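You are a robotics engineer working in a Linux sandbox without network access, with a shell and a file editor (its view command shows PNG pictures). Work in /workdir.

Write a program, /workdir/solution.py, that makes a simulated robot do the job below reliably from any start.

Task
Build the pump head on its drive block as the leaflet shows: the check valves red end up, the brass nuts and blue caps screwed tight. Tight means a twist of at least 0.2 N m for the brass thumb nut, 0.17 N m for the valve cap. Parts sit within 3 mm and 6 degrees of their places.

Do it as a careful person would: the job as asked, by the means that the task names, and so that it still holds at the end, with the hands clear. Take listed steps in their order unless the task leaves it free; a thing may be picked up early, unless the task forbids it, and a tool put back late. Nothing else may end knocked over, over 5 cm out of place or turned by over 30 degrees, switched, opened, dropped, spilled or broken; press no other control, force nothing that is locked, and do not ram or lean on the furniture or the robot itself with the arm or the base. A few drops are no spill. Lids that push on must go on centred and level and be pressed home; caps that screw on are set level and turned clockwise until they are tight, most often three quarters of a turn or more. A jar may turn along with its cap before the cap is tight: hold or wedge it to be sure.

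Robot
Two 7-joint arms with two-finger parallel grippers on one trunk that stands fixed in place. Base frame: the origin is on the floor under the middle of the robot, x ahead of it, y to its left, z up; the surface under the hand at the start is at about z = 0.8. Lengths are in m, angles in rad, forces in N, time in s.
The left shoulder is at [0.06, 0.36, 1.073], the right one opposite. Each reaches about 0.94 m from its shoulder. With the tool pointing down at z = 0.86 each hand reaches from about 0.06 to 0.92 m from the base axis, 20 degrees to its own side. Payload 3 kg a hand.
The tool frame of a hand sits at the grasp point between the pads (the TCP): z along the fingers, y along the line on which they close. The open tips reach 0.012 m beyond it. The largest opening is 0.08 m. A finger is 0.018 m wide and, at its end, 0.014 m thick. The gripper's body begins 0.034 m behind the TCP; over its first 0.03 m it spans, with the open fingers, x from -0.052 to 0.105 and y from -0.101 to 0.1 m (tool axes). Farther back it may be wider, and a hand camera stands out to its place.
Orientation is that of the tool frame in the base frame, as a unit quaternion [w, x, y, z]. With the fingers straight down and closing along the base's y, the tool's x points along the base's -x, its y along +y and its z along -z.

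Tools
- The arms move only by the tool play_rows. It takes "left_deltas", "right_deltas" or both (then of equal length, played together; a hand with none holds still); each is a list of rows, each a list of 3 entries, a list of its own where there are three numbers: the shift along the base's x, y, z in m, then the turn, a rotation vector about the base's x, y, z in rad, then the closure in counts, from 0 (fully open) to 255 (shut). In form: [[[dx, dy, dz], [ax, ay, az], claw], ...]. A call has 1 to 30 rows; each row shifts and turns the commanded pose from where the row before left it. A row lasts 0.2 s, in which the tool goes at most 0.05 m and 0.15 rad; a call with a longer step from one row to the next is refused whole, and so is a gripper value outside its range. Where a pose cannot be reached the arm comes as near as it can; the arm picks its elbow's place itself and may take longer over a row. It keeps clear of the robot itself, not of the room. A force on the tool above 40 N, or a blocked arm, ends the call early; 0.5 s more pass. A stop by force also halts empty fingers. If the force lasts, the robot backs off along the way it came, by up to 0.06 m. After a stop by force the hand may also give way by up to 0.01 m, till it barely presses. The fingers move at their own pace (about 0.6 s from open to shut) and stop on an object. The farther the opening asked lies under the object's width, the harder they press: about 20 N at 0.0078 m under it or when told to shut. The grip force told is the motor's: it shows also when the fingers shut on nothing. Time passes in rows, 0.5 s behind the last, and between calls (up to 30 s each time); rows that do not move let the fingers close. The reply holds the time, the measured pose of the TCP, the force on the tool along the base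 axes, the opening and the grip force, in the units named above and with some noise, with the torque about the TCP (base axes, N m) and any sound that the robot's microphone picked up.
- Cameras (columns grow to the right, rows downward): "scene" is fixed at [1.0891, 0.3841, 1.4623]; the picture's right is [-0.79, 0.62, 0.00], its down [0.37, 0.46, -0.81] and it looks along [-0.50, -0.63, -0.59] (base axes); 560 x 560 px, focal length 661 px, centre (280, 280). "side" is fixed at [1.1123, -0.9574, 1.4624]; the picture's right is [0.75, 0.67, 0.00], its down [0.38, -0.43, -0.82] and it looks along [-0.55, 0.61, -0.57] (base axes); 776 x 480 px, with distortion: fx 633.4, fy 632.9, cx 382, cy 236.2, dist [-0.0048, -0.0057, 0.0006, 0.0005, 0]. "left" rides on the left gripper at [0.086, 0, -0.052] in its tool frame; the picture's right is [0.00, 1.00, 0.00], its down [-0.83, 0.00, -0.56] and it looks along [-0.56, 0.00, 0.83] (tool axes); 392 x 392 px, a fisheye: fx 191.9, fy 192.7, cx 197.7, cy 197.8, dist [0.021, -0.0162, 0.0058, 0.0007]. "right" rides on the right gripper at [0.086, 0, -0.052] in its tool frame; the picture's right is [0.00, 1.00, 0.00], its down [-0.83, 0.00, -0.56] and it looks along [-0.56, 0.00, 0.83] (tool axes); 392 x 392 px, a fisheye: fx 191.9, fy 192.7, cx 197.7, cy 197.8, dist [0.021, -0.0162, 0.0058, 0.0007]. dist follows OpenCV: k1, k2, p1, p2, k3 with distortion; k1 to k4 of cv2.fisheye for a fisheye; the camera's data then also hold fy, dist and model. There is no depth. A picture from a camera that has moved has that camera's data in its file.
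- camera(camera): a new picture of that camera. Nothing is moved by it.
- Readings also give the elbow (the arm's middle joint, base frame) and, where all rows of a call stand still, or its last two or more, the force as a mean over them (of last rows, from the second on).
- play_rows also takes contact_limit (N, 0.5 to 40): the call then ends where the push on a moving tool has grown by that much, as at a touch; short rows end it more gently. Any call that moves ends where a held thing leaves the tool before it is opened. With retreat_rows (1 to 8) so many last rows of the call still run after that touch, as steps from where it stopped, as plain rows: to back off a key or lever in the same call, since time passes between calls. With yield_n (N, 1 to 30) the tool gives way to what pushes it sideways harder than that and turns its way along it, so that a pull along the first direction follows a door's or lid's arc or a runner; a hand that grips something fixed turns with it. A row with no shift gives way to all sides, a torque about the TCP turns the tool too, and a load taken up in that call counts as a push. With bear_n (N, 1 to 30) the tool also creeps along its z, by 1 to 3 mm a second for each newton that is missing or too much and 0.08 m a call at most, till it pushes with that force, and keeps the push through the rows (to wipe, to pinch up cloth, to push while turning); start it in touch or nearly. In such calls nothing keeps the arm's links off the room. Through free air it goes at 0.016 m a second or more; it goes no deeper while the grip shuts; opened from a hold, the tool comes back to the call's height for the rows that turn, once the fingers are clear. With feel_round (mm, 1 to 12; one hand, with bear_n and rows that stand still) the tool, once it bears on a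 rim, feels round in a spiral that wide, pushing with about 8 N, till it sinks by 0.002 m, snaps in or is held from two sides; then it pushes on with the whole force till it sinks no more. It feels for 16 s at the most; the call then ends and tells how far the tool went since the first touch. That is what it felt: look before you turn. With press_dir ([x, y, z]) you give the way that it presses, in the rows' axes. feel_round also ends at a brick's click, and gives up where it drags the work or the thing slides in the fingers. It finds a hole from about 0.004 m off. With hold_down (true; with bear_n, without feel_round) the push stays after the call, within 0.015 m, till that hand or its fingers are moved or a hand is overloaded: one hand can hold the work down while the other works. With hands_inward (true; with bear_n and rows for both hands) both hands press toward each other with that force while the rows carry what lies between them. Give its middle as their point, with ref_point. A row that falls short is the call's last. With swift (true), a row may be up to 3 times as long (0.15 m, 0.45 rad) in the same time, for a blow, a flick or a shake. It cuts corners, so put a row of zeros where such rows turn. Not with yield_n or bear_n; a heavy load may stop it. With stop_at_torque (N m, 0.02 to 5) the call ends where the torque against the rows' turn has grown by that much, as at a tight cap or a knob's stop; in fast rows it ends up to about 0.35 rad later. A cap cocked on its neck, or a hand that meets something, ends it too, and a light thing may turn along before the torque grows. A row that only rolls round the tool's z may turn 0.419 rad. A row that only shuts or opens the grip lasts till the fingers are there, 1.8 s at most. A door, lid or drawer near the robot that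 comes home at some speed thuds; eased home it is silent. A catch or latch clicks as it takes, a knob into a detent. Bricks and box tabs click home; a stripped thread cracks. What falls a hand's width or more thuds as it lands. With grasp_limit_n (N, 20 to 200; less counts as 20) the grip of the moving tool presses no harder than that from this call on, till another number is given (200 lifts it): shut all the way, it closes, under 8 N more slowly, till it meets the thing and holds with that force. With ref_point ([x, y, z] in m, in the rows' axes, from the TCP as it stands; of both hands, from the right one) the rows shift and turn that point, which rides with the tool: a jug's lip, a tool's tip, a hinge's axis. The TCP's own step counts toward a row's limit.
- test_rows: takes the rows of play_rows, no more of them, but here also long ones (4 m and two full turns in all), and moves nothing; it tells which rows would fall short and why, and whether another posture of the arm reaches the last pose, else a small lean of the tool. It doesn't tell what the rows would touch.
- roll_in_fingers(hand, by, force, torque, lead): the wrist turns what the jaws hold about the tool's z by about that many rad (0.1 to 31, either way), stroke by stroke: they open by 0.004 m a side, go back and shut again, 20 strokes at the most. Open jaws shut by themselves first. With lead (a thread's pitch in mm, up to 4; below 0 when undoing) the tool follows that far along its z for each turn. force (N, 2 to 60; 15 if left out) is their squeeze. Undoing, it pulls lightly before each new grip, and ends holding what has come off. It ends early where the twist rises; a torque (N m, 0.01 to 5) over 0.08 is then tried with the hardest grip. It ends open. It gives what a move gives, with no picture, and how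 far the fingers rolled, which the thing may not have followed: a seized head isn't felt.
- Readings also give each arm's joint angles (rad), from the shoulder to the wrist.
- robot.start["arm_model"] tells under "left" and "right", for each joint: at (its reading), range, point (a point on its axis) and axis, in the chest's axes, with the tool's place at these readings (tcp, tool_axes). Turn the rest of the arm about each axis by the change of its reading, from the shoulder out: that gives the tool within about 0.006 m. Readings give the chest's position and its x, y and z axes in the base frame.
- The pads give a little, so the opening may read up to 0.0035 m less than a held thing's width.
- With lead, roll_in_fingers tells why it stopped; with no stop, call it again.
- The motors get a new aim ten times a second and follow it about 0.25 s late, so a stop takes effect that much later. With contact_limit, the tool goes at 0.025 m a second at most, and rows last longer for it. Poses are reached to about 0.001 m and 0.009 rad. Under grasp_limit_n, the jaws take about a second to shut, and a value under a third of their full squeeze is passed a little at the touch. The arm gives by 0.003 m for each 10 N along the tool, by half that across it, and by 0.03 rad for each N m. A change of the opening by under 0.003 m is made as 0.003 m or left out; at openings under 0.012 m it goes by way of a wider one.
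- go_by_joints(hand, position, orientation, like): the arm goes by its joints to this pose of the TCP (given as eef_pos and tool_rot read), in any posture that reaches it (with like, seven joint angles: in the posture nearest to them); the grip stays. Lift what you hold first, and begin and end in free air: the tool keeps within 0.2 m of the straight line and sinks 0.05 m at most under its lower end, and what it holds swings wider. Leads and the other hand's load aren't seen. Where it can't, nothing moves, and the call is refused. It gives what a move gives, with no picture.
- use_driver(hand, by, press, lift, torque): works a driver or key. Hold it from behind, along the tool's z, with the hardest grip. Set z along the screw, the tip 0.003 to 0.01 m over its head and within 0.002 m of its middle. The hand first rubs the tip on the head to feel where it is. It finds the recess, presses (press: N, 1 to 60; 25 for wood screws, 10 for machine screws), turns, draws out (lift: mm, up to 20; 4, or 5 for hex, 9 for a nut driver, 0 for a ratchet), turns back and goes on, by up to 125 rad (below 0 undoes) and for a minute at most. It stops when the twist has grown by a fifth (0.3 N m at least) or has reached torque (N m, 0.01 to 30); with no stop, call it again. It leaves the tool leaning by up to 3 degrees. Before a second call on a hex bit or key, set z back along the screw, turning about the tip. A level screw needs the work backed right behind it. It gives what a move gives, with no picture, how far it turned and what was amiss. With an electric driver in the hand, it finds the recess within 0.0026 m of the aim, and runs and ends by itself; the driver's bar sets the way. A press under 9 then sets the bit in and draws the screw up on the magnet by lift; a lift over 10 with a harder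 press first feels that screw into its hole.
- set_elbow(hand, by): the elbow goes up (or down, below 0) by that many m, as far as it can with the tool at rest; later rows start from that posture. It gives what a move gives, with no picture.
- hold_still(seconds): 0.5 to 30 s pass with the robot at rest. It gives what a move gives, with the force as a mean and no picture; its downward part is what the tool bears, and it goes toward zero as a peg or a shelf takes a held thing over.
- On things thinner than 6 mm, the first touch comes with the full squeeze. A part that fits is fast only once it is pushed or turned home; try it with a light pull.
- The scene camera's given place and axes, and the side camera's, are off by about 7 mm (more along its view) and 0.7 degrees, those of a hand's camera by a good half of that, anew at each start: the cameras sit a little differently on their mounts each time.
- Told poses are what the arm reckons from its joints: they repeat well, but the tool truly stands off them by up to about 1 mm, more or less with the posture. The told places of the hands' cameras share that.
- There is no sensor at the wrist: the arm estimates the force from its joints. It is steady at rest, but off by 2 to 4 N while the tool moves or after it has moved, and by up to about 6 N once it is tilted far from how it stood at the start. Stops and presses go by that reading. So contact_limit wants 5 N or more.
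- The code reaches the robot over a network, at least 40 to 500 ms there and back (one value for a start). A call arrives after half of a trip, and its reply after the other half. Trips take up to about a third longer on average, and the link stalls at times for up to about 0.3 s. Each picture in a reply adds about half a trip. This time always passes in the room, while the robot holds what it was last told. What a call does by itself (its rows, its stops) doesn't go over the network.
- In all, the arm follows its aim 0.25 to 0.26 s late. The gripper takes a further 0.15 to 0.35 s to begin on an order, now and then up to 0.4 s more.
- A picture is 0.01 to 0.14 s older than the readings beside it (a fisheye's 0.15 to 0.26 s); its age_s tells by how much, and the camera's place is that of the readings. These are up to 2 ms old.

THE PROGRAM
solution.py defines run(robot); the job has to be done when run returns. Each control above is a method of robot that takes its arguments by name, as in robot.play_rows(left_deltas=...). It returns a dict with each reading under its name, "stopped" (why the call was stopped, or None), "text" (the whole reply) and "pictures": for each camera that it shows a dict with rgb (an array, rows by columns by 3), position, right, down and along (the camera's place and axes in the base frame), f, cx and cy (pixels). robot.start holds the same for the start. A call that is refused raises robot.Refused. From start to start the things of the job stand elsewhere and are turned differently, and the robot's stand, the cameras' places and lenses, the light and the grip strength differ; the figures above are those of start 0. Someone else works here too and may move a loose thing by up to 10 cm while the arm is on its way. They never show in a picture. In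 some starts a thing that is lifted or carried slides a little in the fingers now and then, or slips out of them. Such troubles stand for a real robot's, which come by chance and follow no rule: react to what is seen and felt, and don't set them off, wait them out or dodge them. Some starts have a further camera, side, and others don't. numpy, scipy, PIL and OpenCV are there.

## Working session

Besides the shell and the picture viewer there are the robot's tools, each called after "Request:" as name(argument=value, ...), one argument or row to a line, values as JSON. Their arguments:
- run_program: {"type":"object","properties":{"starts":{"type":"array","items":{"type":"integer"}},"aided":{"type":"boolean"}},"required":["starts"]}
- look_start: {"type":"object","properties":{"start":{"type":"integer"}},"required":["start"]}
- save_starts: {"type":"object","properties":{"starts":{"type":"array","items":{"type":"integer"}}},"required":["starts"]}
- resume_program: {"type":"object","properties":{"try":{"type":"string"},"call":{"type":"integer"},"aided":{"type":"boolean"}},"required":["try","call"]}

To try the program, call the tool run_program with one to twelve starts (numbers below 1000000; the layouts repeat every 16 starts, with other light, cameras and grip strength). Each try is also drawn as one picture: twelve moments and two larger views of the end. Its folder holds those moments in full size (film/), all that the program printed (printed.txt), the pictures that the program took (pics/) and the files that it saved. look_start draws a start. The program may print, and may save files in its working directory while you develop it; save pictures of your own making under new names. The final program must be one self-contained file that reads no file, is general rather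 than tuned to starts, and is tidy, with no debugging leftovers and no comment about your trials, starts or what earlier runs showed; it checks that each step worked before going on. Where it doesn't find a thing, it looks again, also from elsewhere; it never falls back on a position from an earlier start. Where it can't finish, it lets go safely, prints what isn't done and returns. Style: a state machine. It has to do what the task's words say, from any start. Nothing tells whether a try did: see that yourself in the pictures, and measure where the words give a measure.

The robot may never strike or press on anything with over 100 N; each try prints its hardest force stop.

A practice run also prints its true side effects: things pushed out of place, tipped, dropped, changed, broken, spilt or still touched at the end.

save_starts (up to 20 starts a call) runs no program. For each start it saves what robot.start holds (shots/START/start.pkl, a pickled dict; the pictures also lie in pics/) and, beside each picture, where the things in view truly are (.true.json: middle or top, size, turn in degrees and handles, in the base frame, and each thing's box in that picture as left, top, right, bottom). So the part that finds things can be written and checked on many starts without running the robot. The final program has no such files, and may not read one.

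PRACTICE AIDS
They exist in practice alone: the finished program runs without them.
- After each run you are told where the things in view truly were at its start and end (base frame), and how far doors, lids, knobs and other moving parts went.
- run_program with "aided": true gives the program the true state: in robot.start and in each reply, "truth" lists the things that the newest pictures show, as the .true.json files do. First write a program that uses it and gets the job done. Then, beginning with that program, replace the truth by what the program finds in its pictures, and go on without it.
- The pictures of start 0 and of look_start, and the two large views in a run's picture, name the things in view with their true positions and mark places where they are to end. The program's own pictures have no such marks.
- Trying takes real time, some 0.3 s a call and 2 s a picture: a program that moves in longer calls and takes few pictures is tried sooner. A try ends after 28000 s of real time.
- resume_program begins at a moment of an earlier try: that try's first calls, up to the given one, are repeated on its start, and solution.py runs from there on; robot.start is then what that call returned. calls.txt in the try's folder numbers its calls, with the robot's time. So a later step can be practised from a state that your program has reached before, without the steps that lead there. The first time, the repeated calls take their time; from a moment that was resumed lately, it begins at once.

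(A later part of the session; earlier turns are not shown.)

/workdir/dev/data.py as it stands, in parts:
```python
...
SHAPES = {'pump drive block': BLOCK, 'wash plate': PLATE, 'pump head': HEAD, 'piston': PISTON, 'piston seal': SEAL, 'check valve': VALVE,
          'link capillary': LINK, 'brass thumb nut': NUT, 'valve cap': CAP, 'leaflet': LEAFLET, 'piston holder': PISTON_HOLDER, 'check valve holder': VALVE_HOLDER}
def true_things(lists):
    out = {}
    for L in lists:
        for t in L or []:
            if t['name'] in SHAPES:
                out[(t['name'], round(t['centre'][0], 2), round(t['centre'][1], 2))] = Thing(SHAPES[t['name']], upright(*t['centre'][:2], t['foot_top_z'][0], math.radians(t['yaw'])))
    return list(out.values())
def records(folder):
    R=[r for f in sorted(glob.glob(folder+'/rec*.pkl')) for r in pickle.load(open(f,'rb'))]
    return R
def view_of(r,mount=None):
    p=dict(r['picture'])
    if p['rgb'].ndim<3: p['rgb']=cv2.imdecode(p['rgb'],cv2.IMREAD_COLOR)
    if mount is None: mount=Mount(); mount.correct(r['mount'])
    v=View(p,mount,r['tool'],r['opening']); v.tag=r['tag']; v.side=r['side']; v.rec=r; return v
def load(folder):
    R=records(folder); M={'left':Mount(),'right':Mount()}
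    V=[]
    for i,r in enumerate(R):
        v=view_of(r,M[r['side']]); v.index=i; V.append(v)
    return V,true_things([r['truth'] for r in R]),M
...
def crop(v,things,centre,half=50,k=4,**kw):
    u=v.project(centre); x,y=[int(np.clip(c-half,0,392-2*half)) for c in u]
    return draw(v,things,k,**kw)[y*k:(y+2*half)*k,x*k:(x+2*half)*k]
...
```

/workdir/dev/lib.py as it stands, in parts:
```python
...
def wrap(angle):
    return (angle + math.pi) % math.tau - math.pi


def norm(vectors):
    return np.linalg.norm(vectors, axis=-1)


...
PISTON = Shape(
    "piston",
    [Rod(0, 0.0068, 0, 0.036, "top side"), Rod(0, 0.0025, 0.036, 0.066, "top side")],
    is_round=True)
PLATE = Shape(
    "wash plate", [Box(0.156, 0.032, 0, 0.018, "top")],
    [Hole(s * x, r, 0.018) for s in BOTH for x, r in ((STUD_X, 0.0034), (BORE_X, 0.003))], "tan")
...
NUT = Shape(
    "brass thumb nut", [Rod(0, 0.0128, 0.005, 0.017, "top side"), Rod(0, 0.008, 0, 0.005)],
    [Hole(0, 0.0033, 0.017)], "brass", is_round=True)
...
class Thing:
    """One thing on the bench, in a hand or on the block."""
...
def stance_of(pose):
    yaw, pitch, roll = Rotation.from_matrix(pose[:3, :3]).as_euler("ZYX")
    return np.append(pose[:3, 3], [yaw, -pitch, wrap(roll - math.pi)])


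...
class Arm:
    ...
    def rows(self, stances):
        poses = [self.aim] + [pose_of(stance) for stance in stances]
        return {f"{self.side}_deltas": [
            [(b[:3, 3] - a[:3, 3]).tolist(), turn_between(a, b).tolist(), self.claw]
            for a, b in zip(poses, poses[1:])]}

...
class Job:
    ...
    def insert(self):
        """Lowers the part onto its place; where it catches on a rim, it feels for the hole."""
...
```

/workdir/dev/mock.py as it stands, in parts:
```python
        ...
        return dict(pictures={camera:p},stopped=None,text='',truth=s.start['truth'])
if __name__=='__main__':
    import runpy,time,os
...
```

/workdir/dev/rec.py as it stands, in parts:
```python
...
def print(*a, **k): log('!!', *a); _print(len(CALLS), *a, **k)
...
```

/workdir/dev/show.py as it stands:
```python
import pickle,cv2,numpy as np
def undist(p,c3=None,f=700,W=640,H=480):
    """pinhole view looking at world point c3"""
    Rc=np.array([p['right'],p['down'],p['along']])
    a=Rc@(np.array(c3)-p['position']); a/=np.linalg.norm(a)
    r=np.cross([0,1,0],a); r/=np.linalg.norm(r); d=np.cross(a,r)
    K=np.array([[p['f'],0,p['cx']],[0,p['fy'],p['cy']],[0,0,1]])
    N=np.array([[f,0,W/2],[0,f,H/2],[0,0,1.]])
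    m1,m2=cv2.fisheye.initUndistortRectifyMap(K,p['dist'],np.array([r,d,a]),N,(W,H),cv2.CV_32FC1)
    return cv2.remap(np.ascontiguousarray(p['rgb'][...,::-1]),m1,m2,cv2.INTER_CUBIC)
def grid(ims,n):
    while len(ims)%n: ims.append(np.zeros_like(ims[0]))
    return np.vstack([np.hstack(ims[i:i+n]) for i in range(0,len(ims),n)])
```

```bash
cd /workdir && export OMP_NUM_THREADS=1; cat > dev/t2.py <<'E'
import sys; sys.path.insert(0,'/workdir/dev')
from data import *
np.set_printoptions(precision=2,suppress=True,linewidth=200)
for f in sorted(glob.glob('runs/026_start*'))+sorted(glob.glob('runs/025_start*')):
    C=pickle.load(open(f+'/calls.pkl','rb')); out=[]
    for i,c in enumerate(C):
        if c['tag']!='tighten' or c['control']!='play_rows': continue
        s=c['side']; rows=c['args'][s+'_deltas']; p=C[i-1]['reply']; r=c['reply']
        if abs(rows[0][1][2])>0.03 and p[s+'_force'][2]>15:
            ang=wrap(stance_of(c['pose'])[3]-stance_of(C[i-1]['pose'])[3])
            d=(c['pose'][:3,3]-C[i-1]['pose'][:3,3])*1e3
            kind='S' if 'stop_at_torque' in c['args'] else 'P'
            out.append(f"{kind}{'*' if r['stopped'] else ''} z{c['pose'][2,3]:.3f} a{ang:.2f} d{norm(d[:2]):.1f} T{p[s+'_ft_torque'][2]:.2f}>{r[s+'_ft_torque'][2]:.2f} F{r[s+'_force'][2]:.0f}")
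    if out: print(f); [print('   ',' | '.join(out[k:k+4])) for k in range(0,len(out),4)]
E
python3 dev/t2.py; grep -o "the torque grew b[^)]*" runs/026_start5/calls.txt | head -3
```

```text
runs/026_start0
    S* z0.925 a-1.03 d6.2 T0.16>-0.17 F1 | P z0.925 a-0.38 d3.1 T-0.17>0.34 F25 | S* z0.925 a-0.05 d1.1 T0.11>0.11 F1 | P z0.925 a-1.35 d4.0 T0.18>0.32 F25
    S* z0.925 a-0.15 d1.5 T0.02>-0.05 F0 | P z0.925 a-1.25 d5.1 T-0.02>0.40 F24 | S* z0.925 a-0.07 d1.1 T-0.02>0.15 F2 | P z0.925 a-1.32 d4.6 T0.11>0.24 F23
    S* z0.942 a-1.32 d5.2 T0.22>0.08 F4 | P z0.942 a-0.08 d0.6 T0.09>0.32 F23 | S* z0.942 a-1.02 d6.3 T0.17>-0.03 F2 | P z0.942 a-0.37 d3.3 T-0.05>0.15 F27
    S* z0.942 a-0.44 d4.0 T0.10>-0.02 F2 | P z0.942 a-0.97 d5.2 T-0.01>-0.05 F26 | S* z0.942 a-0.78 d4.2 T0.09>-0.01 F4 | P z0.942 a-0.61 d5.2 T-0.02>0.15 F27
runs/026_start1
    S* z0.925 a-0.13 d2.0 T0.02>-0.03 F3 | P z0.925 a-1.27 d5.9 T-0.04>0.28 F26 | S* z0.925 a-0.16 d2.1 T-0.02>0.10 F2 | P z0.925 a-1.24 d6.1 T0.10>0.21 F26
    S* z0.925 a-0.79 d6.7 T0.13>0.10 F1 | P z0.925 a-0.61 d3.8 T0.06>0.12 F26 | S* z0.925 a-0.70 d6.8 T0.03>0.02 F0 | P z0.925 a-0.70 d4.0 T0.04>0.30 F26
    S* z0.942 a-0.11 d1.6 T0.06>0.11 F1 | P z0.942 a-1.29 d6.5 T0.11>0.45 F27 | S* z0.942 a-0.84 d6.7 T0.16>-0.04 F2 | P z0.942 a-0.56 d6.0 T-0.06>0.18 F28
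    S* z0.942 a-0.22 d2.1 T-0.01>0.03 F-0 | P z0.942 a-1.16 d7.7 T0.06>0.36 F26 | S* z0.942 a-0.18 d1.7 T-0.13>0.02 F-1 | P z0.942 a-1.21 d5.4 T0.06>0.18 F25
runs/026_start13
    S* z0.920 a-1.27 d0.6 T0.09>0.12 F3 | S z0.920 a-1.40 d4.3 T0.11>0.26 F23 | S z0.920 a-1.40 d1.5 T0.09>0.20 F18 | S* z0.920 a-1.36 d0.5 T0.10>0.14 F5
    S z0.925 a-1.40 d3.1 T-0.02>0.15 F23 | S* z0.920 a-1.37 d0.9 T0.12>0.12 F4 | S* z0.925 a-0.93 d6.9 T0.15>0.06 F-1 | P z0.925 a-0.46 d3.8 T0.09>0.29 F27
    S* z0.925 a-0.53 d5.7 T0.15>0.03 F3 | P z0.925 a-0.87 d4.3 T0.04>0.31 F25 | S* z0.942 a-0.45 d3.5 T0.03>0.08 F0 | P z0.942 a-0.95 d6.0 T0.12>0.27 F26
    S* z0.942 a-1.06 d6.0 T0.16>0.03 F2 | P z0.942 a-0.33 d2.1 T0.08>0.23 F22 | S* z0.942 a-0.49 d3.6 T0.10>0.09 F0 | P z0.942 a-0.91 d7.3 T0.14>0.48 F28
    S* z0.942 a-0.58 d5.8 T0.14>0.13 F-0 | P z0.942 a-0.81 d6.2 T0.15>0.43 F27
runs/026_start4
    S* z0.925 a-0.41 d3.0 T0.06>0.13 F2 | P z0.925 a-0.99 d3.6 T0.15>0.18 F25 | S z0.925 a-1.40 d3.3 T0.19>0.29 F24 | S* z0.925 a-0.27 d2.9 T-0.02>0.03 F2
    P z0.925 a-1.13 d3.6 T0.00>0.26 F26 | S* z0.925 a-0.27 d1.4 T-0.05>0.08 F1 | P z0.925 a-1.12 d4.5 T0.08>0.24 F27 | S* z0.925 a-0.88 d3.7 T0.02>0.01 F3
    P z0.925 a-0.52 d4.0 T0.03>0.13 F25 | S* z0.942 a-0.54 d4.5 T0.03>-0.12 F2 | P z0.942 a-0.85 d3.6 T-0.11>0.29 F25 | S* z0.943 a-0.61 d4.9 T0.06>-0.02 F2
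    P z0.942 a-0.79 d4.7 T-0.03>0.31 F28 | S* z0.942 a-0.13 d0.4 T-0.04>0.03 F2 | P z0.942 a-1.27 d3.9 T0.05>0.30 F25 | S* z0.942 a-0.06 d1.4 T-0.10>-0.02 F1
    P z0.942 a-1.34 d3.8 T0.01>0.14 F26
runs/026_start5
    S* z0.925 a-0.82 d6.0 T0.03>-0.05 F-1 | P z0.925 a-0.57 d5.0 T-0.08>0.12 F26 | S* z0.925 a-0.39 d3.3 T0.04>-0.02 F-2 | P* z0.925 a-0.71 d6.3 T0.06>-0.09 F2
    S* z0.925 a-0.18 d3.0 T0.02>-0.03 F2 | P z0.925 a-1.21 d5.0 T-0.03>0.31 F24 | S* z0.925 a-0.20 d1.9 T-0.09>-0.05 F-2 | P z0.925 a-1.18 d7.4 T-0.02>0.47 F25
    S* z0.925 a-0.05 d1.2 T-0.02>0.07 F5 | P z0.925 a-1.34 d6.7 T-0.03>0.08 F22 | S* z0.942 a-0.20 d1.9 T0.07>0.00 F-1 | P z0.942 a-1.21 d6.6 T-0.01>0.14 F24
    S* z0.942 a-0.48 d4.6 T0.09>-0.06 F-1 | P z0.942 a-0.91 d7.1 T-0.09>0.31 F27 | S* z0.942 a-0.60 d5.7 T0.04>-0.04 F1 | P z0.942 a-0.80 d6.6 T-0.09>0.25 F28
    S* z0.942 a-1.33 d8.1 T0.18>0.06 F0 | P z0.942 a-0.06 d0.5 T0.03>0.26 F24
runs/026_start6
    S* z0.924 a-0.45 d2.6 T0.04>0.01 F3 | P z0.924 a-0.94 d2.6 T0.04>0.17 F26 | S* z0.924 a-0.24 d1.9 T0.03>-0.06 F2 | P z0.924 a-1.16 d3.4 T-0.01>0.07 F26
    S z0.924 a-1.40 d4.7 T0.16>0.09 F23 | S* z0.924 a-0.03 d0.9 T-0.05>-0.05 F5 | P z0.924 a-1.37 d4.3 T-0.04>0.08 F24 | S* z0.941 a-0.43 d2.3 T0.09>0.15 F4
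    P z0.941 a-0.97 d3.8 T0.13>0.01 F23 | S* z0.942 a-0.29 d2.4 T0.07>-0.12 F3 | P z0.941 a-1.12 d3.2 T-0.12>0.01 F24 | S z0.941 a-1.40 d5.7 T0.14>0.16 F21
    S z0.941 a-1.40 d4.1 T0.11>-0.05 F23 | S* z0.941 a-0.05 d1.0 T-0.11>0.09 F3 | P z0.941 a-1.35 d4.1 T0.07>-0.03 F25
runs/025_start0
    S* z0.925 a-0.17 d2.9 T0.06>0.07 F2 | P z0.925 a-1.23 d4.2 T0.06>0.17 F28 | S* z0.942 a-0.55 d4.6 T0.14>0.14 F1 | P z0.942 a-0.85 d5.5 T-0.03>-0.04 F24
    S* z0.942 a-0.55 d5.1 T0.06>0.08 F1 | P z0.942 a-0.84 d5.4 T0.10>0.12 F24
runs/025_start2
    S* z0.926 a-0.19 d2.3 T0.03>-0.01 F7 | P z0.925 a-1.21 d3.7 T0.01>0.26 F23 | S* z0.926 a-0.56 d2.1 T-0.18>0.05 F1 | P z0.926 a-0.84 d3.1 T0.03>0.10 F23
    S* z0.942 a-0.33 d3.7 T-0.06>-0.02 F2 | P z0.942 a-1.07 d5.7 T-0.03>0.25 F28 | S* z0.945 a-0.60 d1.9 T0.09>0.13 F3 | P z0.945 a-0.79 d4.1 T0.19>0.07 F28
    S z0.943 a-1.40 d2.0 T0.15>0.00 F20 | S* z0.942 a-0.29 d2.2 T0.12>0.02 F3 | P z0.942 a-1.11 d6.1 T0.05>0.31 F24
runs/025_start7
    S* z0.925 a-0.21 d3.3 T0.09>-0.02 F2 | P z0.925 a-1.18 d5.9 T0.02>0.20 F25 | S* z0.925 a-0.19 d2.2 T0.06>0.17 F3 | P z0.925 a-1.20 d6.8 T0.13>0.40 F26
    S* z0.942 a-0.53 d5.5 T0.17>-0.10 F1 | P z0.942 a-0.86 d6.3 T-0.05>0.17 F24 | S* z0.942 a-0.63 d5.0 T0.09>-0.05 F2 | P z0.942 a-0.77 d6.9 T-0.05>0.23 F27
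```

```bash
cd /workdir && cat dev/e_nut.py dev/e_cap.py | cut -c1-220; ls -t runs | tail -50 | tr '\n' ' '; for r in 013 014 015 016 017 018 019 020 021; do echo "== $r"; wc -l runs/${r}_start0/printed.txt; done
```

```text
def run(robot):
    readings = dict(robot.start); a = Arm(robot, 'right', readings); a.claw = 130
    def show(tag):
        r = readings
        extra = [l[:50] for l in r['text'].splitlines() if not l.startswith(('left', 'right', 'chest', 'time_s'))][:3]
        nut = [(t['foot_top_z'][0], t['yaw']) for t in r.get('truth') or [] if 'nut' in t['name'] and t['centre'][2] > .85]
        blk = [(t['centre'][:2], t['yaw']) for t in r.get('truth') or [] if 'block' in t['name']]
        print(tag, r['right_eef_pos'], 'Fz', r['right_force'][2], 'Tz', r['right_ft_torque'][2], 'w', r['right_grip_width'], nut, blk, extra or '')
    a.call('roll_in_fingers', hand='right', by=20, force=20, torque=0.05, lead=1.0); a.aim = a.pose; show('seat')
    home = stance_at(a.pose[:3, 3], a.stance[3] + a.reading('joint angles')[6] + 1.0)
    def twist(z, opening, by, step, **k):
        a.open_to(0.04); g = home.copy(); g[2] = z; a.slide(g); a.settle(g); a.open_to(opening)
        if k: a.play([a.stance] * 6, **k); a.aim = a.pose
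        g = a.stance; a.play(between(g, g - [0, 0, 0, by, 0, 0], turn=step), **k); a.aim = a.pose
    twist(0.9135, 0, 2.0, 0.07); show('plain slow')
    twist(0.9135, 0, 2.0, 0.14); show('plain fast')
    twist(0.9098, 0, 2.0, 0.07); show('deep slow')
    twist(0.9098, 0, 2.0, 0.14); show('deep fast')
    a.open_to(0.04); a.rise(0.02)
    for force in (15, 22, 29):
        twist(0.9275, 0.016, 1.2, 0.07, bear_n=force); show(f'top {force}'); a.rise(0.008)

def note(*a): pass
def run(robot):
    j = Job(robot); a = j.arm = j.builder = j.arms[1]; readings = a.readings
    a.mount.correct(np.array([-0.07, 3.52, -1.54, 9.49, 1.1, 4.63]) * 1e-3); a.claw = 130
    U = lambda x, y, z, yaw: upright(x, y, z, math.radians(yaw))
    j.block = Thing(BLOCK, U(0.618, -0.279, .8, 94))
    j.things = [j.block, Thing(PLATE, U(0.618, -0.279, .85, 94)), Thing(HEAD, U(0.618, -0.279, .868, 94)), Thing(NUT, U(0.613, -0.211, .897, 0)), Thing(NUT, U(0.623, -0.347, .897, 0)),
                Thing(VALVE, U(0.62, -0.304, .896, 0)), Thing(VALVE, U(0.617, -0.254, .896, 0))]
    for t in j.things[1:]: t.fitted = True
    j.things += [Thing(CAP, U(0.728, -0.333, .8, 0)), Thing(CAP, U(0.803, -0.079, .8, 0)), Thing(LINK, U(0.48, -0.117, .8, -107)), Thing(LEAFLET, U(0.395, -0.581, .8, 86)),
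                 Thing(PISTON_HOLDER, U(0.596, 0.016, .8, 89)), Thing(VALVE_HOLDER, U(0.65, -0.09, .8, 90))]
    j.steps = j.steps[-3:]; a.rise(0.06)
    def show(tag):
        r = readings
        extra = [l[:60] for l in r['text'].splitlines() if not l.startswith(('left', 'right', 'chest', 'time_s'))][:3]
        it = [(t['centre'][:2], t['foot_top_z'], t['yaw'], t['tilt']) for t in r.get('truth') or [] if SHAPES.get(t['name']) is j.part.shape and norm(np.subtract(t['centre'], j.part.middle)) < .03]
        print(len(CALLS), tag, round(j.foot_height(), 4), r['right_eef_pos'], 'Fz', r['right_force'][2], 'w', r['right_grip_width'], it, extra or '')
    def go(until):
        state = j.choose
        while state.__name__ != until: state = state()
    for k in range(2):
        go('insert')
        over, home = (j.holding_at(j.place_at(z, j.turn)) for z in (0.124, 0.098))
        a.feel_toward(over, 0.005); a.settle(over); show('over')
        a.feel_toward(home, 0.003); show('touch'); a.look()
        a.bear_down(8, feel_round=2); show('felt'); a.look()
        for i in range(14):
            r = a.call('roll_in_fingers', hand='right', by=3.14 if k == 0 else 20, force=20, torque=0.08, lead=1.0); a.aim = a.pose; show('roll')
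            if 'rose' in r['text']: break
        home = stance_at(a.pose[:3, 3], a.stance[3] + a.reading('joint angles')[6] + 1.0)
        def twist(z, opening, by, step, **k):
            a.open_to(0.04); g = home.copy(); g[2] = z; a.slide(g); a.settle(g); a.open_to(opening)
            if k: a.play([a.stance] * 6, **k); a.aim = a.pose
            g = a.stance; a.play(between(g, g - [0, 0, 0, by, 0, 0], turn=step), **k); a.aim = a.pose
        twist(home[2], 0, 2.0, 0.1); show('plain')
        a.open_to(0.04); a.rise(0.025); a.look()
        top = [t['foot_top_z'][1] for t in readings['truth'] if t['name'] == 'valve cap' and norm(np.subtract(t['centre'], j.part.middle)) < .04][0]
        for force in (15, 22, 29):
            twist(top + 0.0145, 0.013, 1.2, 0.07, bear_n=force); show(f'top {force}'); a.rise(0.008)
        a.held = None; j.part.pose = j.place_at(top - 0.826); j.part.fitted = True; j.steps.pop(0); a.rise(0.03)
    go('insert')
    top -= 0.8
    over = j.holding_at(j.place_at(top + 0.003, j.turn)); a.feel_toward(over, 0.005); a.settle(over); a.look(); show('over')
    for i in range(14):
        a.play([raised(a.stance, -0.0015)]); show('down')
        if readings['right_force'][2] > 30: break
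    a.look()
025_start0 025_start9 024_start15 024_start3 024_start2 024_start9 024_start7 024_start13 024_start1 024_start12 024_start4 024_start5 024_start6 024_start0 023_start12 023_start15 023_start1 022_start9 022_start1 022_start15 021_start0 020_start0 019_start0 016_start0 017_start0 018_start0 014_start0 013_start0 015_start0 012_start4 010_start0 009_start0 008_start9 008_start7 008_start0 008_start5 008_start3 008_start2 008_start1 007_start6 011_start4 003_start0 002_start4 004_start0 007_start0 005_start0 006_start0 006_start1 006_start6 006_start7 == 013
201 runs/013_start0/printed.txt
== 014
20 runs/014_start0/printed.txt
== 015
13 runs/015_start0/printed.txt
== 016
13 runs/016_start0/printed.txt
== 017
17 runs/017_start0/printed.txt
== 018
4 runs/018_start0/printed.txt
== 019
8 runs/019_start0/printed.txt
== 020
36 runs/020_start0/printed.txt
== 021
20 runs/021_start0/printed.txt
```

```bash
cd /workdir && for r in 014 015 016 017 018 019 020 021; do echo "== $r"; cut -c1-210 runs/${r}_start0/printed.txt; done | head -120
```

```text
== 014
['stopped', 'text', 'time_s', 'chest position', 'chest axes', 'fingers rolled', 'strokes', 'truth', 'pictures', 'arm_model']
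r.2 586.1 [0.6222, -0.3465, 0.9131] 258.0 F [-0.1, -0.8, -1.7] T [-0.18, -0.1, -0.07] w 0.0389 0.0 [([0.896, 0.913], 1.0, 0)] [([0.618, -0.279, 0.852], 94.0)] ['fingers rolled: 4.084', 'strokes: 4', 'stopped: t
r0.25 613.5 [0.6224, -0.3471, 0.9137] 145.4 F [0.8, 0.0, -1.0] T [-0.18, 0.15, 0.14] w 0.0394 0.0 [([0.896, 0.913], 0.0, 0)] [([0.618, -0.279, 0.852], 94.0)] ['fingers rolled: 3.002', 'strokes: 4']
r0.3 641.5 [0.622, -0.3469, 0.9136] 153.8 F [1.4, 1.4, -0.2] T [-0.29, 0.15, -0.13] w 0.0395 0.2 [([0.896, 0.913], 1.0, 0)] [([0.618, -0.279, 0.852], 94.0)] ['fingers rolled: 3.002', 'strokes: 4']
r0.4 657.8 [0.6222, -0.3478, 0.9135] 102.0 F [-0.2, -0.3, -0.3] T [-0.16, -0.13, 0.13] w 0.0398 0.2 [([0.896, 0.913], 0.0, 0)] [([0.618, -0.279, 0.852], 94.0)] ['fingers rolled: 3.002', 'strokes: 2']
shut 659.5 [0.6222, -0.3478, 0.9135] 102.0 F [-0.6, -0.4, -0.4] T [-0.16, -0.27, 0.19] w 0.025 19.7 [([0.896, 0.913], 0.0, 0)] [([0.618, -0.279, 0.852], 94.0)] []
turn 660.9 [0.6221, -0.3477, 0.9135] 100.0 F [0.7, 0.2, 0.5] T [-0.19, 0.13, 0.36] w 0.0251 20.1 [([0.896, 0.913], 0.0, 0)] [([0.618, -0.279, 0.852], 94.0)] []
turn 662.2 [0.6221, -0.3478, 0.9135] 97.5 F [1.9, -0.2, 0.0] T [-0.25, 0.03, 0.0] w 0.0253 20.4 [([0.896, 0.913], 0.0, 0)] [([0.618, -0.279, 0.852], 94.0)] []
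turn 663.5 [0.6221, -0.3478, 0.9136] 95.1 F [0.1, -0.4, 1.5] T [-0.06, 0.3, 0.04] w 0.0253 20.4 [([0.896, 0.913], 0.0, 0)] [([0.618, -0.279, 0.852], 94.0)] []
turn 664.8 [0.6221, -0.3478, 0.9135] 92.9 F [0.5, -0.2, -1.0] T [-0.1, -0.09, 0.21] w 0.0254 19.4 [([0.896, 0.913], 0.0, 0)] [([0.618, -0.279, 0.852], 94.0)] []
turn 666.1 [0.6221, -0.3478, 0.9135] 90.6 F [-0.1, -0.8, -0.9] T [-0.13, -0.09, 0.02] w 0.0254 19.6 [([0.896, 0.913], 0.0, 0)] [([0.618, -0.279, 0.852], 94.0)] []
turn 667.4 [0.622, -0.3477, 0.9136] 88.3 F [0.8, -0.6, -0.9] T [-0.04, 0.02, 0.09] w 0.0254 20.6 [([0.896, 0.913], 0.0, 0)] [([0.618, -0.279, 0.852], 94.0)] []
turn 668.7 [0.622, -0.3477, 0.9135] 86.2 F [0.1, -0.9, -1.6] T [-0.03, 0.31, -0.07] w 0.0254 19.6 [([0.896, 0.913], 0.0, 0)] [([0.618, -0.279, 0.852], 94.0)] []
turn 670.0 [0.622, -0.3479, 0.9135] 83.7 F [1.6, -0.3, -1.1] T [-0.23, 0.26, 0.25] w 0.0253 20.1 [([0.896, 0.913], 0.0, 0)] [([0.618, -0.279, 0.852], 94.0)] []
turn 671.3 [0.6219, -0.348, 0.9136] 81.5 F [1.1, -0.3, -0.4] T [-0.27, 0.37, -0.01] w 0.0253 19.9 [([0.896, 0.913], 0.0, 0)] [([0.618, -0.279, 0.852], 94.0)] []
turn 672.6 [0.622, -0.3475, 0.9136] 79.2 F [1.2, 0.1, 0.7] T [-0.05, 0.14, 0.08] w 0.025 19.8 [([0.896, 0.913], 0.0, 0)] [([0.618, -0.279, 0.852], 94.0)] []
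turn 674.0 [0.622, -0.3475, 0.9135] 76.8 F [1.3, -0.5, -1.3] T [-0.06, 0.1, -0.18] w 0.0248 20.4 [([0.896, 0.913], 0.0, 0)] [([0.618, -0.279, 0.852], 94.0)] []
turn 675.3 [0.622, -0.3473, 0.9135] 74.5 F [0.5, 0.6, 0.6] T [-0.02, 0.46, -0.04] w 0.0248 19.3 [([0.896, 0.913], 0.0, 0)] [([0.618, -0.279, 0.852], 94.0)] []
turn 676.6 [0.622, -0.3473, 0.9134] 72.6 F [0.9, -0.2, 0.2] T [-0.12, 0.24, 0.18] w 0.0248 20.0 [([0.896, 0.913], -1.0, 0)] [([0.618, -0.279, 0.852], 94.0)] []
turn 677.9 [0.622, -0.3473, 0.9134] 70.0 F [0.4, -0.1, -0.7] T [-0.31, 0.02, 0.11] w 0.025 19.4 [([0.896, 0.913], -1.0, 0)] [([0.618, -0.279, 0.852], 94.0)] []
== 015
r.05 587.4 217.0 Tz -0.03 w 0.0389 0.0 [(0.896, 22.0)] ['fingers rolled: 3.211', 'strokes: 4', 'stopped: the twist at the wrist rose to the torque asked for']
-0.614
0.1 turned 0.09 594.4 233.6 Tz 0.03 w 0.0253 19.6 [(0.896, 14.0)] ['stopped in row 4 (right hand): the torque grew by the amount asked; th']
0.14 turned 0.02 601.5 238.3 Tz -0.24 w 0.0248 20.1 [(0.896, 13.0)] ['stopped in row 2 (right hand): the torque grew by the amount asked; th']
0.18 turned 0.02 608.0 238.8 Tz -0.23 w 0.0248 19.7 [(0.896, 13.0)] ['stopped in row 2 (right hand): the torque grew by the amount asked; th']
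0.2 turned 0.15 616.2 230.9 Tz -0.21 w 0.0248 19.9 [(0.896, 6.0)] ['stopped in row 5 (right hand): the torque grew by the amount asked; th']
0.22 turned 0.06 623.5 236.5 Tz -0.2 w 0.025 20.4 [(0.896, 7.0)] ['stopped in row 3 (right hand): the torque grew by the amount asked; th']
0.24 turned 0.22 631.6 227.0 Tz -0.09 w 0.0248 20.0 [(0.896, 3.0)] ['stopped in row 7 (right hand): the torque grew by the amount asked; th']
0.26 turned 0.02 638.6 238.4 Tz -0.3 w 0.0254 19.8 [(0.896, 3.0)] ['stopped in row 2 (right hand): the torque grew by the amount asked; th']
0.28 turned 0.22 646.7 226.8 Tz -0.19 w 0.025 20.0 [(0.896, 3.0)] ['stopped in row 8 (right hand): the torque grew by the amount asked; th']
0.3 turned 0.20 655.1 228.2 Tz -0.14 w 0.0248 20.0 [(0.896, 3.0)] ['stopped in row 6 (right hand): the torque grew by the amount asked; th']
0.34 turned 1.18 671.0 171.1 Tz 0.02 w 0.025 19.9 [(0.896, 3.0)] []
0.4 turned 1.18 688.0 169.8 Tz 0.08 w 0.025 20.1 [(0.896, 2.0)] []
== 016
r.05 0.9129 217.0 Fz -1.3 Tz -0.03 w 0.0389 [(0.896, 22.0)] ['fingers rolled: 3.211', 'strokes: 4', 'stopped: the twist at the wrist rose to the torque asked for']
130 Tz mean -0.006 sd 0.072 [22.0, 22.0, 22.0, 22.0, 22.0, 22.0, 22.0, 22.0]
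255 Tz mean 0.13 sd 0.112 [19.0, 7.0, 1.0, 1.0, 0.0, 0.0, 0.0, 0.0]
130 Tz mean -0.03 sd 0.088 [0.0, 0.0, 0.0, 0.0, 0.0, 0.0, 0.0, 0.0]
255 Tz mean 0.083 sd 0.118 [0.0, 0.0, 0.0, -1.0, -1.0, -1.0, -1.0, -1.0]
shut 0.9209 117.5 Fz 0.1 Tz -0.17 w 0.0253 [(0.896, -1.0)] 
push 0.9209 117.5 Fz 4.3 Tz -0.2 w 0.0253 [(0.896, -1.0)] 
push 0.9208 117.5 Fz 8.3 Tz -0.15 w 0.0253 [(0.896, -1.0)] 
push 0.9204 117.3 Fz 11.1 Tz -0.1 w 0.0253 [(0.896, -1.0)] 
push 0.9191 117.3 Fz 13.8 Tz -0.12 w 0.0253 [(0.896, -1.0)] 
push 0.9191 117.3 Fz 16.2 Tz -0.1 w 0.0253 [(0.896, -1.0)] 
push 0.919 117.4 Fz 20.2 Tz -0.11 w 0.0253 [(0.896, -1.0)] 
push 0.919 117.4 Fz 24.3 Tz -0.1 w 0.0253 [(0.896, -1.0)] 
== 017
r.05 0.9129 Fz -1.3 Tz -0.03 w 0.0389 [(0.896, 22.0)] [94.0] ['fingers rolled: 3.211', 'strokes: 4', 'stopped: the twist at the wrist rose to the torque']
0.09 0.9129 Fz -1.0 Tz -0.14 w 0.0389 [(0.896, 14.0)] [94.0] ['fingers rolled: 0.017', 'strokes: 2', 'stopped: the twist at the wrist rose to the torque']
0.12 0.9129 Fz 0.0 Tz -0.02 w 0.0389 [(0.896, 9.0)] [94.0] ['fingers rolled: 0.017', 'strokes: 2', 'stopped: the twist at the wrist rose to the torque']
0.15 0.9129 Fz -0.1 Tz -0.08 w 0.0389 [(0.896, 8.0)] [94.0] ['fingers rolled: 0.0', 'strokes: 2', 'stopped: the twist at the wrist rose to the torque']
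0.17 0.9129 Fz -1.4 Tz -0.16 w 0.0389 [(0.896, 8.0)] [94.0] ['fingers rolled: 0.0', 'strokes: 2', 'stopped: the twist at the wrist rose to the torque']
0.19 0.9129 Fz -0.4 Tz -0.04 w 0.0389 [(0.896, 8.0)] [94.0] ['fingers rolled: 0.017', 'strokes: 2', 'stopped: the twist at the wrist rose to the torque']
0.2 0.9129 Fz -0.1 Tz -0.02 w 0.0397 [(0.896, 1.0)] [94.0] ['fingers rolled: 2.007', 'strokes: 2']
0.21 0.9133 Fz -0.6 Tz -0.07 w 0.04 [(0.896, 1.0)] [93.0] ['fingers rolled: 1.553', 'strokes: 3', 'stopped: the twist at the wrist rose to the torque']
0.22 0.9133 Fz 0.1 Tz -0.17 w 0.039 [(0.896, 0.0)] [93.0] ['fingers rolled: 2.007', 'strokes: 3']
0.23 0.9135 Fz 0.4 Tz 0.03 w 0.039 [(0.896, -1.0)] [93.0] ['fingers rolled: 0.035', 'strokes: 2', 'stopped: the twist at the wrist rose to the torque']
0.24 0.9134 Fz 1.0 Tz 0.07 w 0.0398 [(0.896, 0.0)] [93.0] ['fingers rolled: 1.466', 'strokes: 3', 'stopped: the twist at the wrist rose to the torque']
bear 0.9189 Fz 5.4 Tz -0.06 w 0.0251 [(0.896, 0.0)] [93.0] 
6 0.9145 Fz 3.5 Tz 0.17 w 0.0254 [(0.896, 0.0)] [93.0] 
bear 0.9135 Fz 11.7 Tz 0.09 w 0.0253 [(0.896, 0.0)] [93.0] 
12 0.9132 Fz 11.5 Tz 0.16 w 0.0254 [(0.896, -3.0)] [93.0] 
bear 0.9083 Fz 20.5 Tz 0.04 w 0.0256 [(0.896, -3.0)] [93.0] 
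20 0.9081 Fz 22.7 Tz 0.03 w 0.025 [(0.896, -13.0)] [93.0] 
== 018
shut 0.892 [2.2, -0.6, -0.1] 0.0322 19.7
[(np.float64(892.0), 3.9), (np.float64(892.0), 6.1), (np.float64(892.0), 10.1), (np.float64(891.9), 12.5), (np.float64(891.5), 14.1), (np.float64(891.2), 17.6), (np.float64(890.0), 18.1), (np.float64(889.4), 19
[(np.float64(887.7), 19.2), (np.float64(887.7), 19.1), (np.float64(887.7), 19.2), (np.float64(887.7), 19.1)]
[(np.float64(887.7), 15.4, [0.8]), (np.float64(887.7), 13.4, [0.8]), (np.float64(887.7), 8.8, [0.8]), (np.float64(887.7), 6.8, [0.8]), (np.float64(887.6), 3.8, [0.8]), (np.float64(887.6), 2.3, [0.8]), (np.float
== 019
seat [0.6223, -0.3468, 0.9129] Fz -1.3 Tz -0.03 w 0.0389 [(0.896, 22.0)] [([0.618, -0.279], 94.0)] ['fingers rolled: 3.211', 'strokes: 4', 'stopped: the twist at the wrist rose to the torque']
plain slow [0.6222, -0.3468, 0.9132] Fz -0.2 Tz -0.01 w 0.0256 [(0.896, 1.0)] [([0.618, -0.279], 94.0)] 
plain fast [0.6223, -0.3468, 0.9136] Fz -0.8 Tz 0.09 w 0.0254 [(0.896, 0.0)] [([0.618, -0.279], 94.0)] 
deep slow [0.622, -0.3469, 0.9097] Fz -0.2 Tz -0.02 w 0.0254 [(0.896, 0.0)] [([0.618, -0.279], 94.0)] 
deep fast [0.6221, -0.3473, 0.91] Fz -0.5 Tz 0.03 w 0.0254 [(0.896, -1.0)] [([0.618, -0.279], 94.0)] 
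top 15 [0.6229, -0.3464, 0.9253] Fz 14.4 Tz -0.01 w 0.0166 [(0.896, -6.0)] [([0.618, -0.279], 94.0)] 
top 22 [0.6232, -0.347, 0.9251] Fz 21.9 Tz 0.24 w 0.017 [(0.896, -16.0)] [([0.618, -0.279], 94.0)] 
top 29 [0.6219, -0.3493, 0.9251] Fz 31.1 Tz 0.2 w 0.015 [(0.896, -26.0)] [([0.618, -0.279], 94.0)] 
== 020
27 over 0.124 [0.6202, -0.3047, 0.949] Fz 0.7 w 0.0221 [([0.62, -0.305], [0.924, 0.95], 3.0, 0)] 
29 touch 0.1087 [0.6199, -0.3046, 0.9337] Fz 0.7 w 0.0221 [([0.62, -0.304], [0.908, 0.934], 3.0, 0)] ['stopped in row 3 (right hand): the force on the tool changed']
31 felt 0.1079 [0.6193, -0.3043, 0.9329] Fz 8.3 w 0.0221 [([0.619, -0.304], [0.908, 0.934], 4.0, 0)] ['the right tool went since the first touch: [-0.0006, -0.0001']
33 roll 0.1069 [0.6193, -0.3044, 0.9319] Fz 0.2 w 0.035 [([0.619, -0.304], [0.908, 0.934], -175.0, 0)] ['fingers rolled: 3.142', 'strokes: 3']
34 roll 0.1064 [0.6193, -0.3046, 0.9314] Fz 1.9 w 0.035 [([0.62, -0.304], [0.907, 0.933], 5.0, 0)] ['fingers rolled: 3.142', 'strokes: 3']
35 roll 0.1059 [0.6193, -0.3048, 0.9309] Fz -0.3 w 0.035 [([0.62, -0.304], [0.906, 0.932], -174.0, 0)] ['fingers rolled: 3.142', 'strokes: 3']
36 roll 0.1056 [0.6193, -0.3045, 0.9306] Fz -0.4 w 0.035 [([0.619, -0.304], [0.905, 0.931], 6.0, 0)] ['fingers rolled: 3.142', 'strokes: 3']
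37 roll 0.1046 [0.6191, -0.3049, 0.9296] Fz -1.8 w 0.035 [([0.619, -0.304], [0.905, 0.931], -175.0, 0)] ['fingers rolled: 3.142', 'strokes: 3']
38 roll 0.104 [0.6195, -0.3041, 0.929] Fz -1.9 w 0.035 [([0.619, -0.304], [0.904, 0.93], 5.0, 0)] ['fingers rolled: 3.142', 'strokes: 3']
39 roll 0.1041 [0.6196, -0.3041, 0.9291] Fz -0.6 w 0.035 [([0.619, -0.304], [0.904, 0.93], 0.0, 0)] ['fingers rolled: 0.017', 'strokes: 2', 'stopped: the twist at the wrist rose to the torque asked for']
44 plain 0.104 [0.6193, -0.3045, 0.929] Fz 0.5 w 0.0226 [([0.619, -0.304], [0.904, 0.93], -16.0, 0)] 
53 top 15 0.117 [0.6211, -0.3052, 0.942] Fz 14.6 w 0.013 [([0.62, -0.304], [0.904, 0.93], -17.0, 0)] 
63 top 22 0.1172 [0.62, -0.3065, 0.9422] Fz 21.0 w 0.0115 [([0.62, -0.304], [0.904, 0.93], -21.0, 0)] 
73 top 29 0.1173 [0.6202, -0.3038, 0.9423] Fz 29.3 w 0.0138 [([0.62, -0.304], [0.904, 0.93], -22.0, 0)] 
Traceback (most recent call last):
  File "solution.py", line 1251, in run
    _run(robot)
    ~~~~^^^^^^^
  File "solution.py", line 1220, in run
    go('insert')
    ~~^^^^^^^^^^
  File "solution.py", line 1218, in go
    while state.__name__ != until: state = state()
                                           ~~~~~^^
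  File "solution.py", line 1063, in approach
    views = self.views_about(raised(self.grasp.stance, 0.055))
  File "solution.py", line 970, in views_about
    arm.travel(other, cloud)
    ~~~~~~~~~~^^^^^^^^^^^^^^
  File "solution.py", line 748, in travel
    raise Trouble(f"the {self.side} arm fell short")
<run_path>.Trouble: the right arm fell short
== 021
[0.105, -0.045, -0.105, 2.047, -0.002, 1.138, 0.501]
```

```bash
cd /workdir && for s in 0 1 4 5 6 13; do echo "== $s"; grep -E "stroke|twist|seated|TIGHTEN" runs/026_start$s/log.txt | awk '/TIGHTEN/{if(last!="")printf "pad %s ", last; last=""} /stroke/{match($0,/yaw-?[0-9]+/); last=substr($0,RSTART+3,RLENGTH-3)} /twist /{match($0,/yaw-?[0-9]+/); printf "S %s ", substr($0,RSTART+3,RLENGTH-3)} /twisted/{match($0,/yaw-?[0-9]+/); printf "P %s | ", substr($0,RSTART+3,RLENGTH-3); t=1} /seated/{if(t){print ""}; t=0}'; done; python3 - <<'E'
import pickle
for s in (0,1,4,5,6,13):
    C=pickle.load(open(f'/workdir/runs/026_start{s}/calls.pkl','rb'))
    import numpy as np
    f=[c['reply'].get(c['side']+'_gripper_force',0) for c in C if c['tag']=='screw']; f=[x for x in f if x>10]
    print(s,np.median(f))
E
```

```text
== 0
pad 13 S 6 P 5 | pad 5 S 4 P -6 | 
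pad -85 S -86 P -100 | pad -100 S -100 P -108 | 
pad -33 S -37 P -37 | pad -38 S -38 P -38 | 
pad -178 S -178 P 180 | pad 178 S 177 P 177 | 
== 1
pad 65 S 65 P 57 | pad 57 S 56 P 52 | 
pad 69 S 68 P 66 | pad 65 S 65 P 63 | 
pad 96 S 96 P 95 | pad 86 S 86 P 86 | 
pad -144 S -144 P -145 | pad -153 S -153 P -153 | 
== 4
pad 44 S 44 P 41 | pad 40 S 38 P 38 | pad 38 S 38 P 36 | 
pad -20 S -21 P -26 | pad -26 S -29 P -30 | 
pad -154 S -154 P -154 | pad -156 S -156 P -156 | 
pad 149 S 149 P 149 | pad 147 S 147 P 147 | 
== 5
pad 176 S 173 P 168 | pad 167 S 166 
pad 163 S 162 P 159 | 
pad 165 S 164 P 155 | pad 154 S 154 P 145 | 
pad -9 S -9 P -12 | pad -13 S -13 P -13 | 
pad -108 S -108 P -109 | pad -112 S -112 P -112 | 
== 6
pad 164 S 159 P 155 | pad 154 S 154 P 151 | 
pad 97 S 87 P 87 | pad 87 S 86 P 81 | 
pad 106 S 107 P 107 | pad 105 S 105 P 105 | 
pad 80 S 80 P 80 | pad 79 S 78 P 78 | pad 77 S 77 P 77 | 
== 13
pad -65 S -65 P -65 | pad 42 S -5 P -5 | pad 110 S 108 P 108 | 
pad -142 S -141 P -141 | pad -33 S -33 P -33 | pad 73 S 73 P 73 | 
pad -67 S -69 P -69 | pad -69 S -70 P -71 | 
pad 118 S 118 P 118 | pad 117 S 117 P 117 | 
pad 114 S 114 P 114 | pad 105 S 105 P 105 | 
0 20.0
1 34.9
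4 38.9
5 21.0
6 27.0
13 42.0
```

```bash
cd /workdir && export OMP_NUM_THREADS=1; cat > dev/fall.py <<'E'
"""cases of fallen parts: (label, views, known things, shape, true centre, true tilt, search centre)"""
import sys; sys.path.insert(0,'/workdir/dev')
from data import *
BYNAME={s.name:s for s in SHAPES.values()}
def truth_of(R,idx):
    out={}
    for i in idx:
        for t in R[i]['truth'] or []:
            if t['name'] in SHAPES: out[t['name'],round(t['centre'][0],2),round(t['centre'][1],2)]=t
    return list(out.values())
def cases():
    for f in sorted(glob.glob('/workdir/runs/026_start*/drop*.pkl')):
        d=pickle.load(open(f,'rb')); R=records(f[:f.rindex('/')]); shape=BYNAME[d['name']]
        things=[Thing(BYNAME[n],p) for n,p in d['things'] if n in BYNAME]
        T=[t for t in truth_of(R,d['views']) if SHAPES[t['name']] is shape and all(norm(np.subtract(t['centre'],o.middle))>0.008 for o in things if o.shape is shape)]
        T.sort(key=lambda t:norm(np.subtract(t['centre'],d['centre'])))
        yield f[18:-4],[R[i] for i in d['views']],things,shape,T,d['centre']
    for run,a,b,shape in (('024_start7',54,58,PISTON),('024_start9',41,45,PISTON),('025_start2',41,45,PISTON),('026_start13',41,45,PISTON),('026_start13',125,129,NUT),('026_start12',75,79,PLATE)):
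        R=records('/workdir/runs/'+run); idx=range(a,b+1); TT=truth_of(R,idx)
        T=[t for t in TT if SHAPES[t['name']] is shape and t['tilt']>20]
        things=true_things([[t for t in TT if t['tilt']<20]])
        if T: yield f'{run[4:]}#{a}',[R[i] for i in idx],things,shape,T,np.array(T[0]['centre'])+[.03,-.02,0]
if __name__=='__main__':
    C=list(cases())
    pickle.dump([(l,r,[(t.shape.name,t.pose) for t in th],s.name,T,c) for l,r,th,s,T,c in C],open('/workdir/dev/falls.pkl','wb'))
    for l,r,th,s,T,c in C: print(l,s.name,[(t['centre'],t['tilt'],t['foot_top_z'][0]) for t in T[:1]],len(T), round(norm(np.subtract(T[0]['centre'],c)[:2]),2) if T else '')
E
timeout 500 python3 dev/fall.py
```

```text
start10/drop01 link capillary [([0.533, -0.175, 0.823], 0, 0.8)] 1 0.0
start10/drop02 valve cap [([0.82, -0.225, 0.812], 90, 0.795)] 2 0.02
start10/drop03 valve cap [([0.711, -0.299, 0.813], 0, 0.8)] 1 0.0
start10/drop04 check valve [([0.505, 0.029, 0.805], 90, 0.799)] 2 0.01
start10/drop05 check valve [([0.495, -0.109, 0.805], 90, 0.799)] 1 0.03
start10/drop06 brass thumb nut [([0.587, -0.445, 0.808], 0, 0.8)] 2 0.0
start10/drop07 brass thumb nut [([0.729, -0.116, 0.808], 0, 0.8)] 1 0.0
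start10/drop08 pump head [([0.675, -0.469, 0.821], 0, 0.8)] 1 0.01
start10/drop09 piston seal [([0.73, -0.008, 0.804], 0, 0.8)] 2 0.0
start10/drop10 piston seal [([0.544, -0.131, 0.804], 0, 0.8)] 1 0.0
start10/drop11 wash plate [([0.784, -0.445, 0.809], 0, 0.8)] 1 0.0
start10/drop12 piston [([0.625, -0.051, 0.807], 90, 0.8)] 2 0.06
start10/drop13 piston [([0.577, -0.159, 0.807], 90, 0.798)] 1 0.07
start14/drop11 wash plate [([0.728, -0.464, 0.809], 0, 0.8)] 1 0.0
start14/drop12 piston [([0.608, 0.016, 0.827], 90, 0.818)] 2 0.02
start14/drop13 piston [([0.558, -0.146, 0.807], 90, 0.799)] 1 0.11
start3/drop01 link capillary [([0.686, 0.094, 0.806], 90, 0.8)] 1 0.03
start3/drop02 valve cap [([0.796, -0.263, 0.813], 0, 0.8)] 2 0.0
start3/drop03 valve cap [([0.776, -0.104, 0.813], 0, 0.8)] 1 0.0
start3/drop04 check valve [([0.835, 0.049, 0.812], 0, 0.8)] 2 0.0
start3/drop05 check valve [([0.813, -0.033, 0.805], 90, 0.799)] 1 0.02
start3/drop08 pump head [([0.628, -0.478, 0.821], 0, 0.8)] 1 0.0
start3/drop10 piston seal [([0.721, 0.161, 0.804], 0, 0.8)] 1 0.0
start3/drop12 piston [([0.579, -0.023, 0.853], 0, 0.82)] 2 0.04
start3/drop13 piston [([0.579, -0.023, 0.853], 0, 0.82)] 1 0.0
start8/drop11 wash plate [([0.562, -0.521, 0.809], 0, 0.8)] 1 0.0
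start8/drop12 piston [([0.589, 0.044, 0.839], 0, 0.806)] 2 0.04
start8/drop13 piston [([0.588, 0.044, 0.839], 0, 0.806)] 1 0.0
start7#54 piston [([0.545, -0.033, 0.827], 90, 0.817)] 1 0.04
start9#41 piston [([0.611, -0.064, 0.827], 89, 0.817)] 1 0.04
start2#41 piston [([0.603, -0.204, 0.807], 90, 0.798)] 1 0.04
start13#41 piston [([0.682, -0.023, 0.807], 90, 0.797)] 1 0.04
start12#75 wash plate [([0.813, -0.414, 0.816], 90, 0.8)] 1 0.04
```

```bash
cd /workdir && export OMP_NUM_THREADS=1; cat > dev/f3.py <<'E'
import sys; sys.path.insert(0,'/workdir/dev')
from data import *
C=pickle.load(open('dev/falls.pkl','rb'))
R=records('runs/026_start13'); 
print([[ (t['centre'],t['tilt'],t['foot_top_z']) for t in R[i]['truth'] if 'nut' in t['name']] for i in (125,130)])
rows=[]
for l,r,th,s,T,c in C+[('nut',R[125:127]+R[130:133],0,0,[{'centre':[0.572,-0.271,0.808]}],0)]:
    if l in('start10/drop02','start3/drop01','start12#75','nut'):
        h=50 if l=='start12#75' else 25
        rows.append(np.hstack([cv2.resize(crop(view_of(x),[],np.array(T[0]['centre']),h,4),(250,250)) for x in r]))
cv2.imwrite('v/a.png',np.vstack(rows))
E
python3 dev/f3.py
```

```text
[[], []]
```

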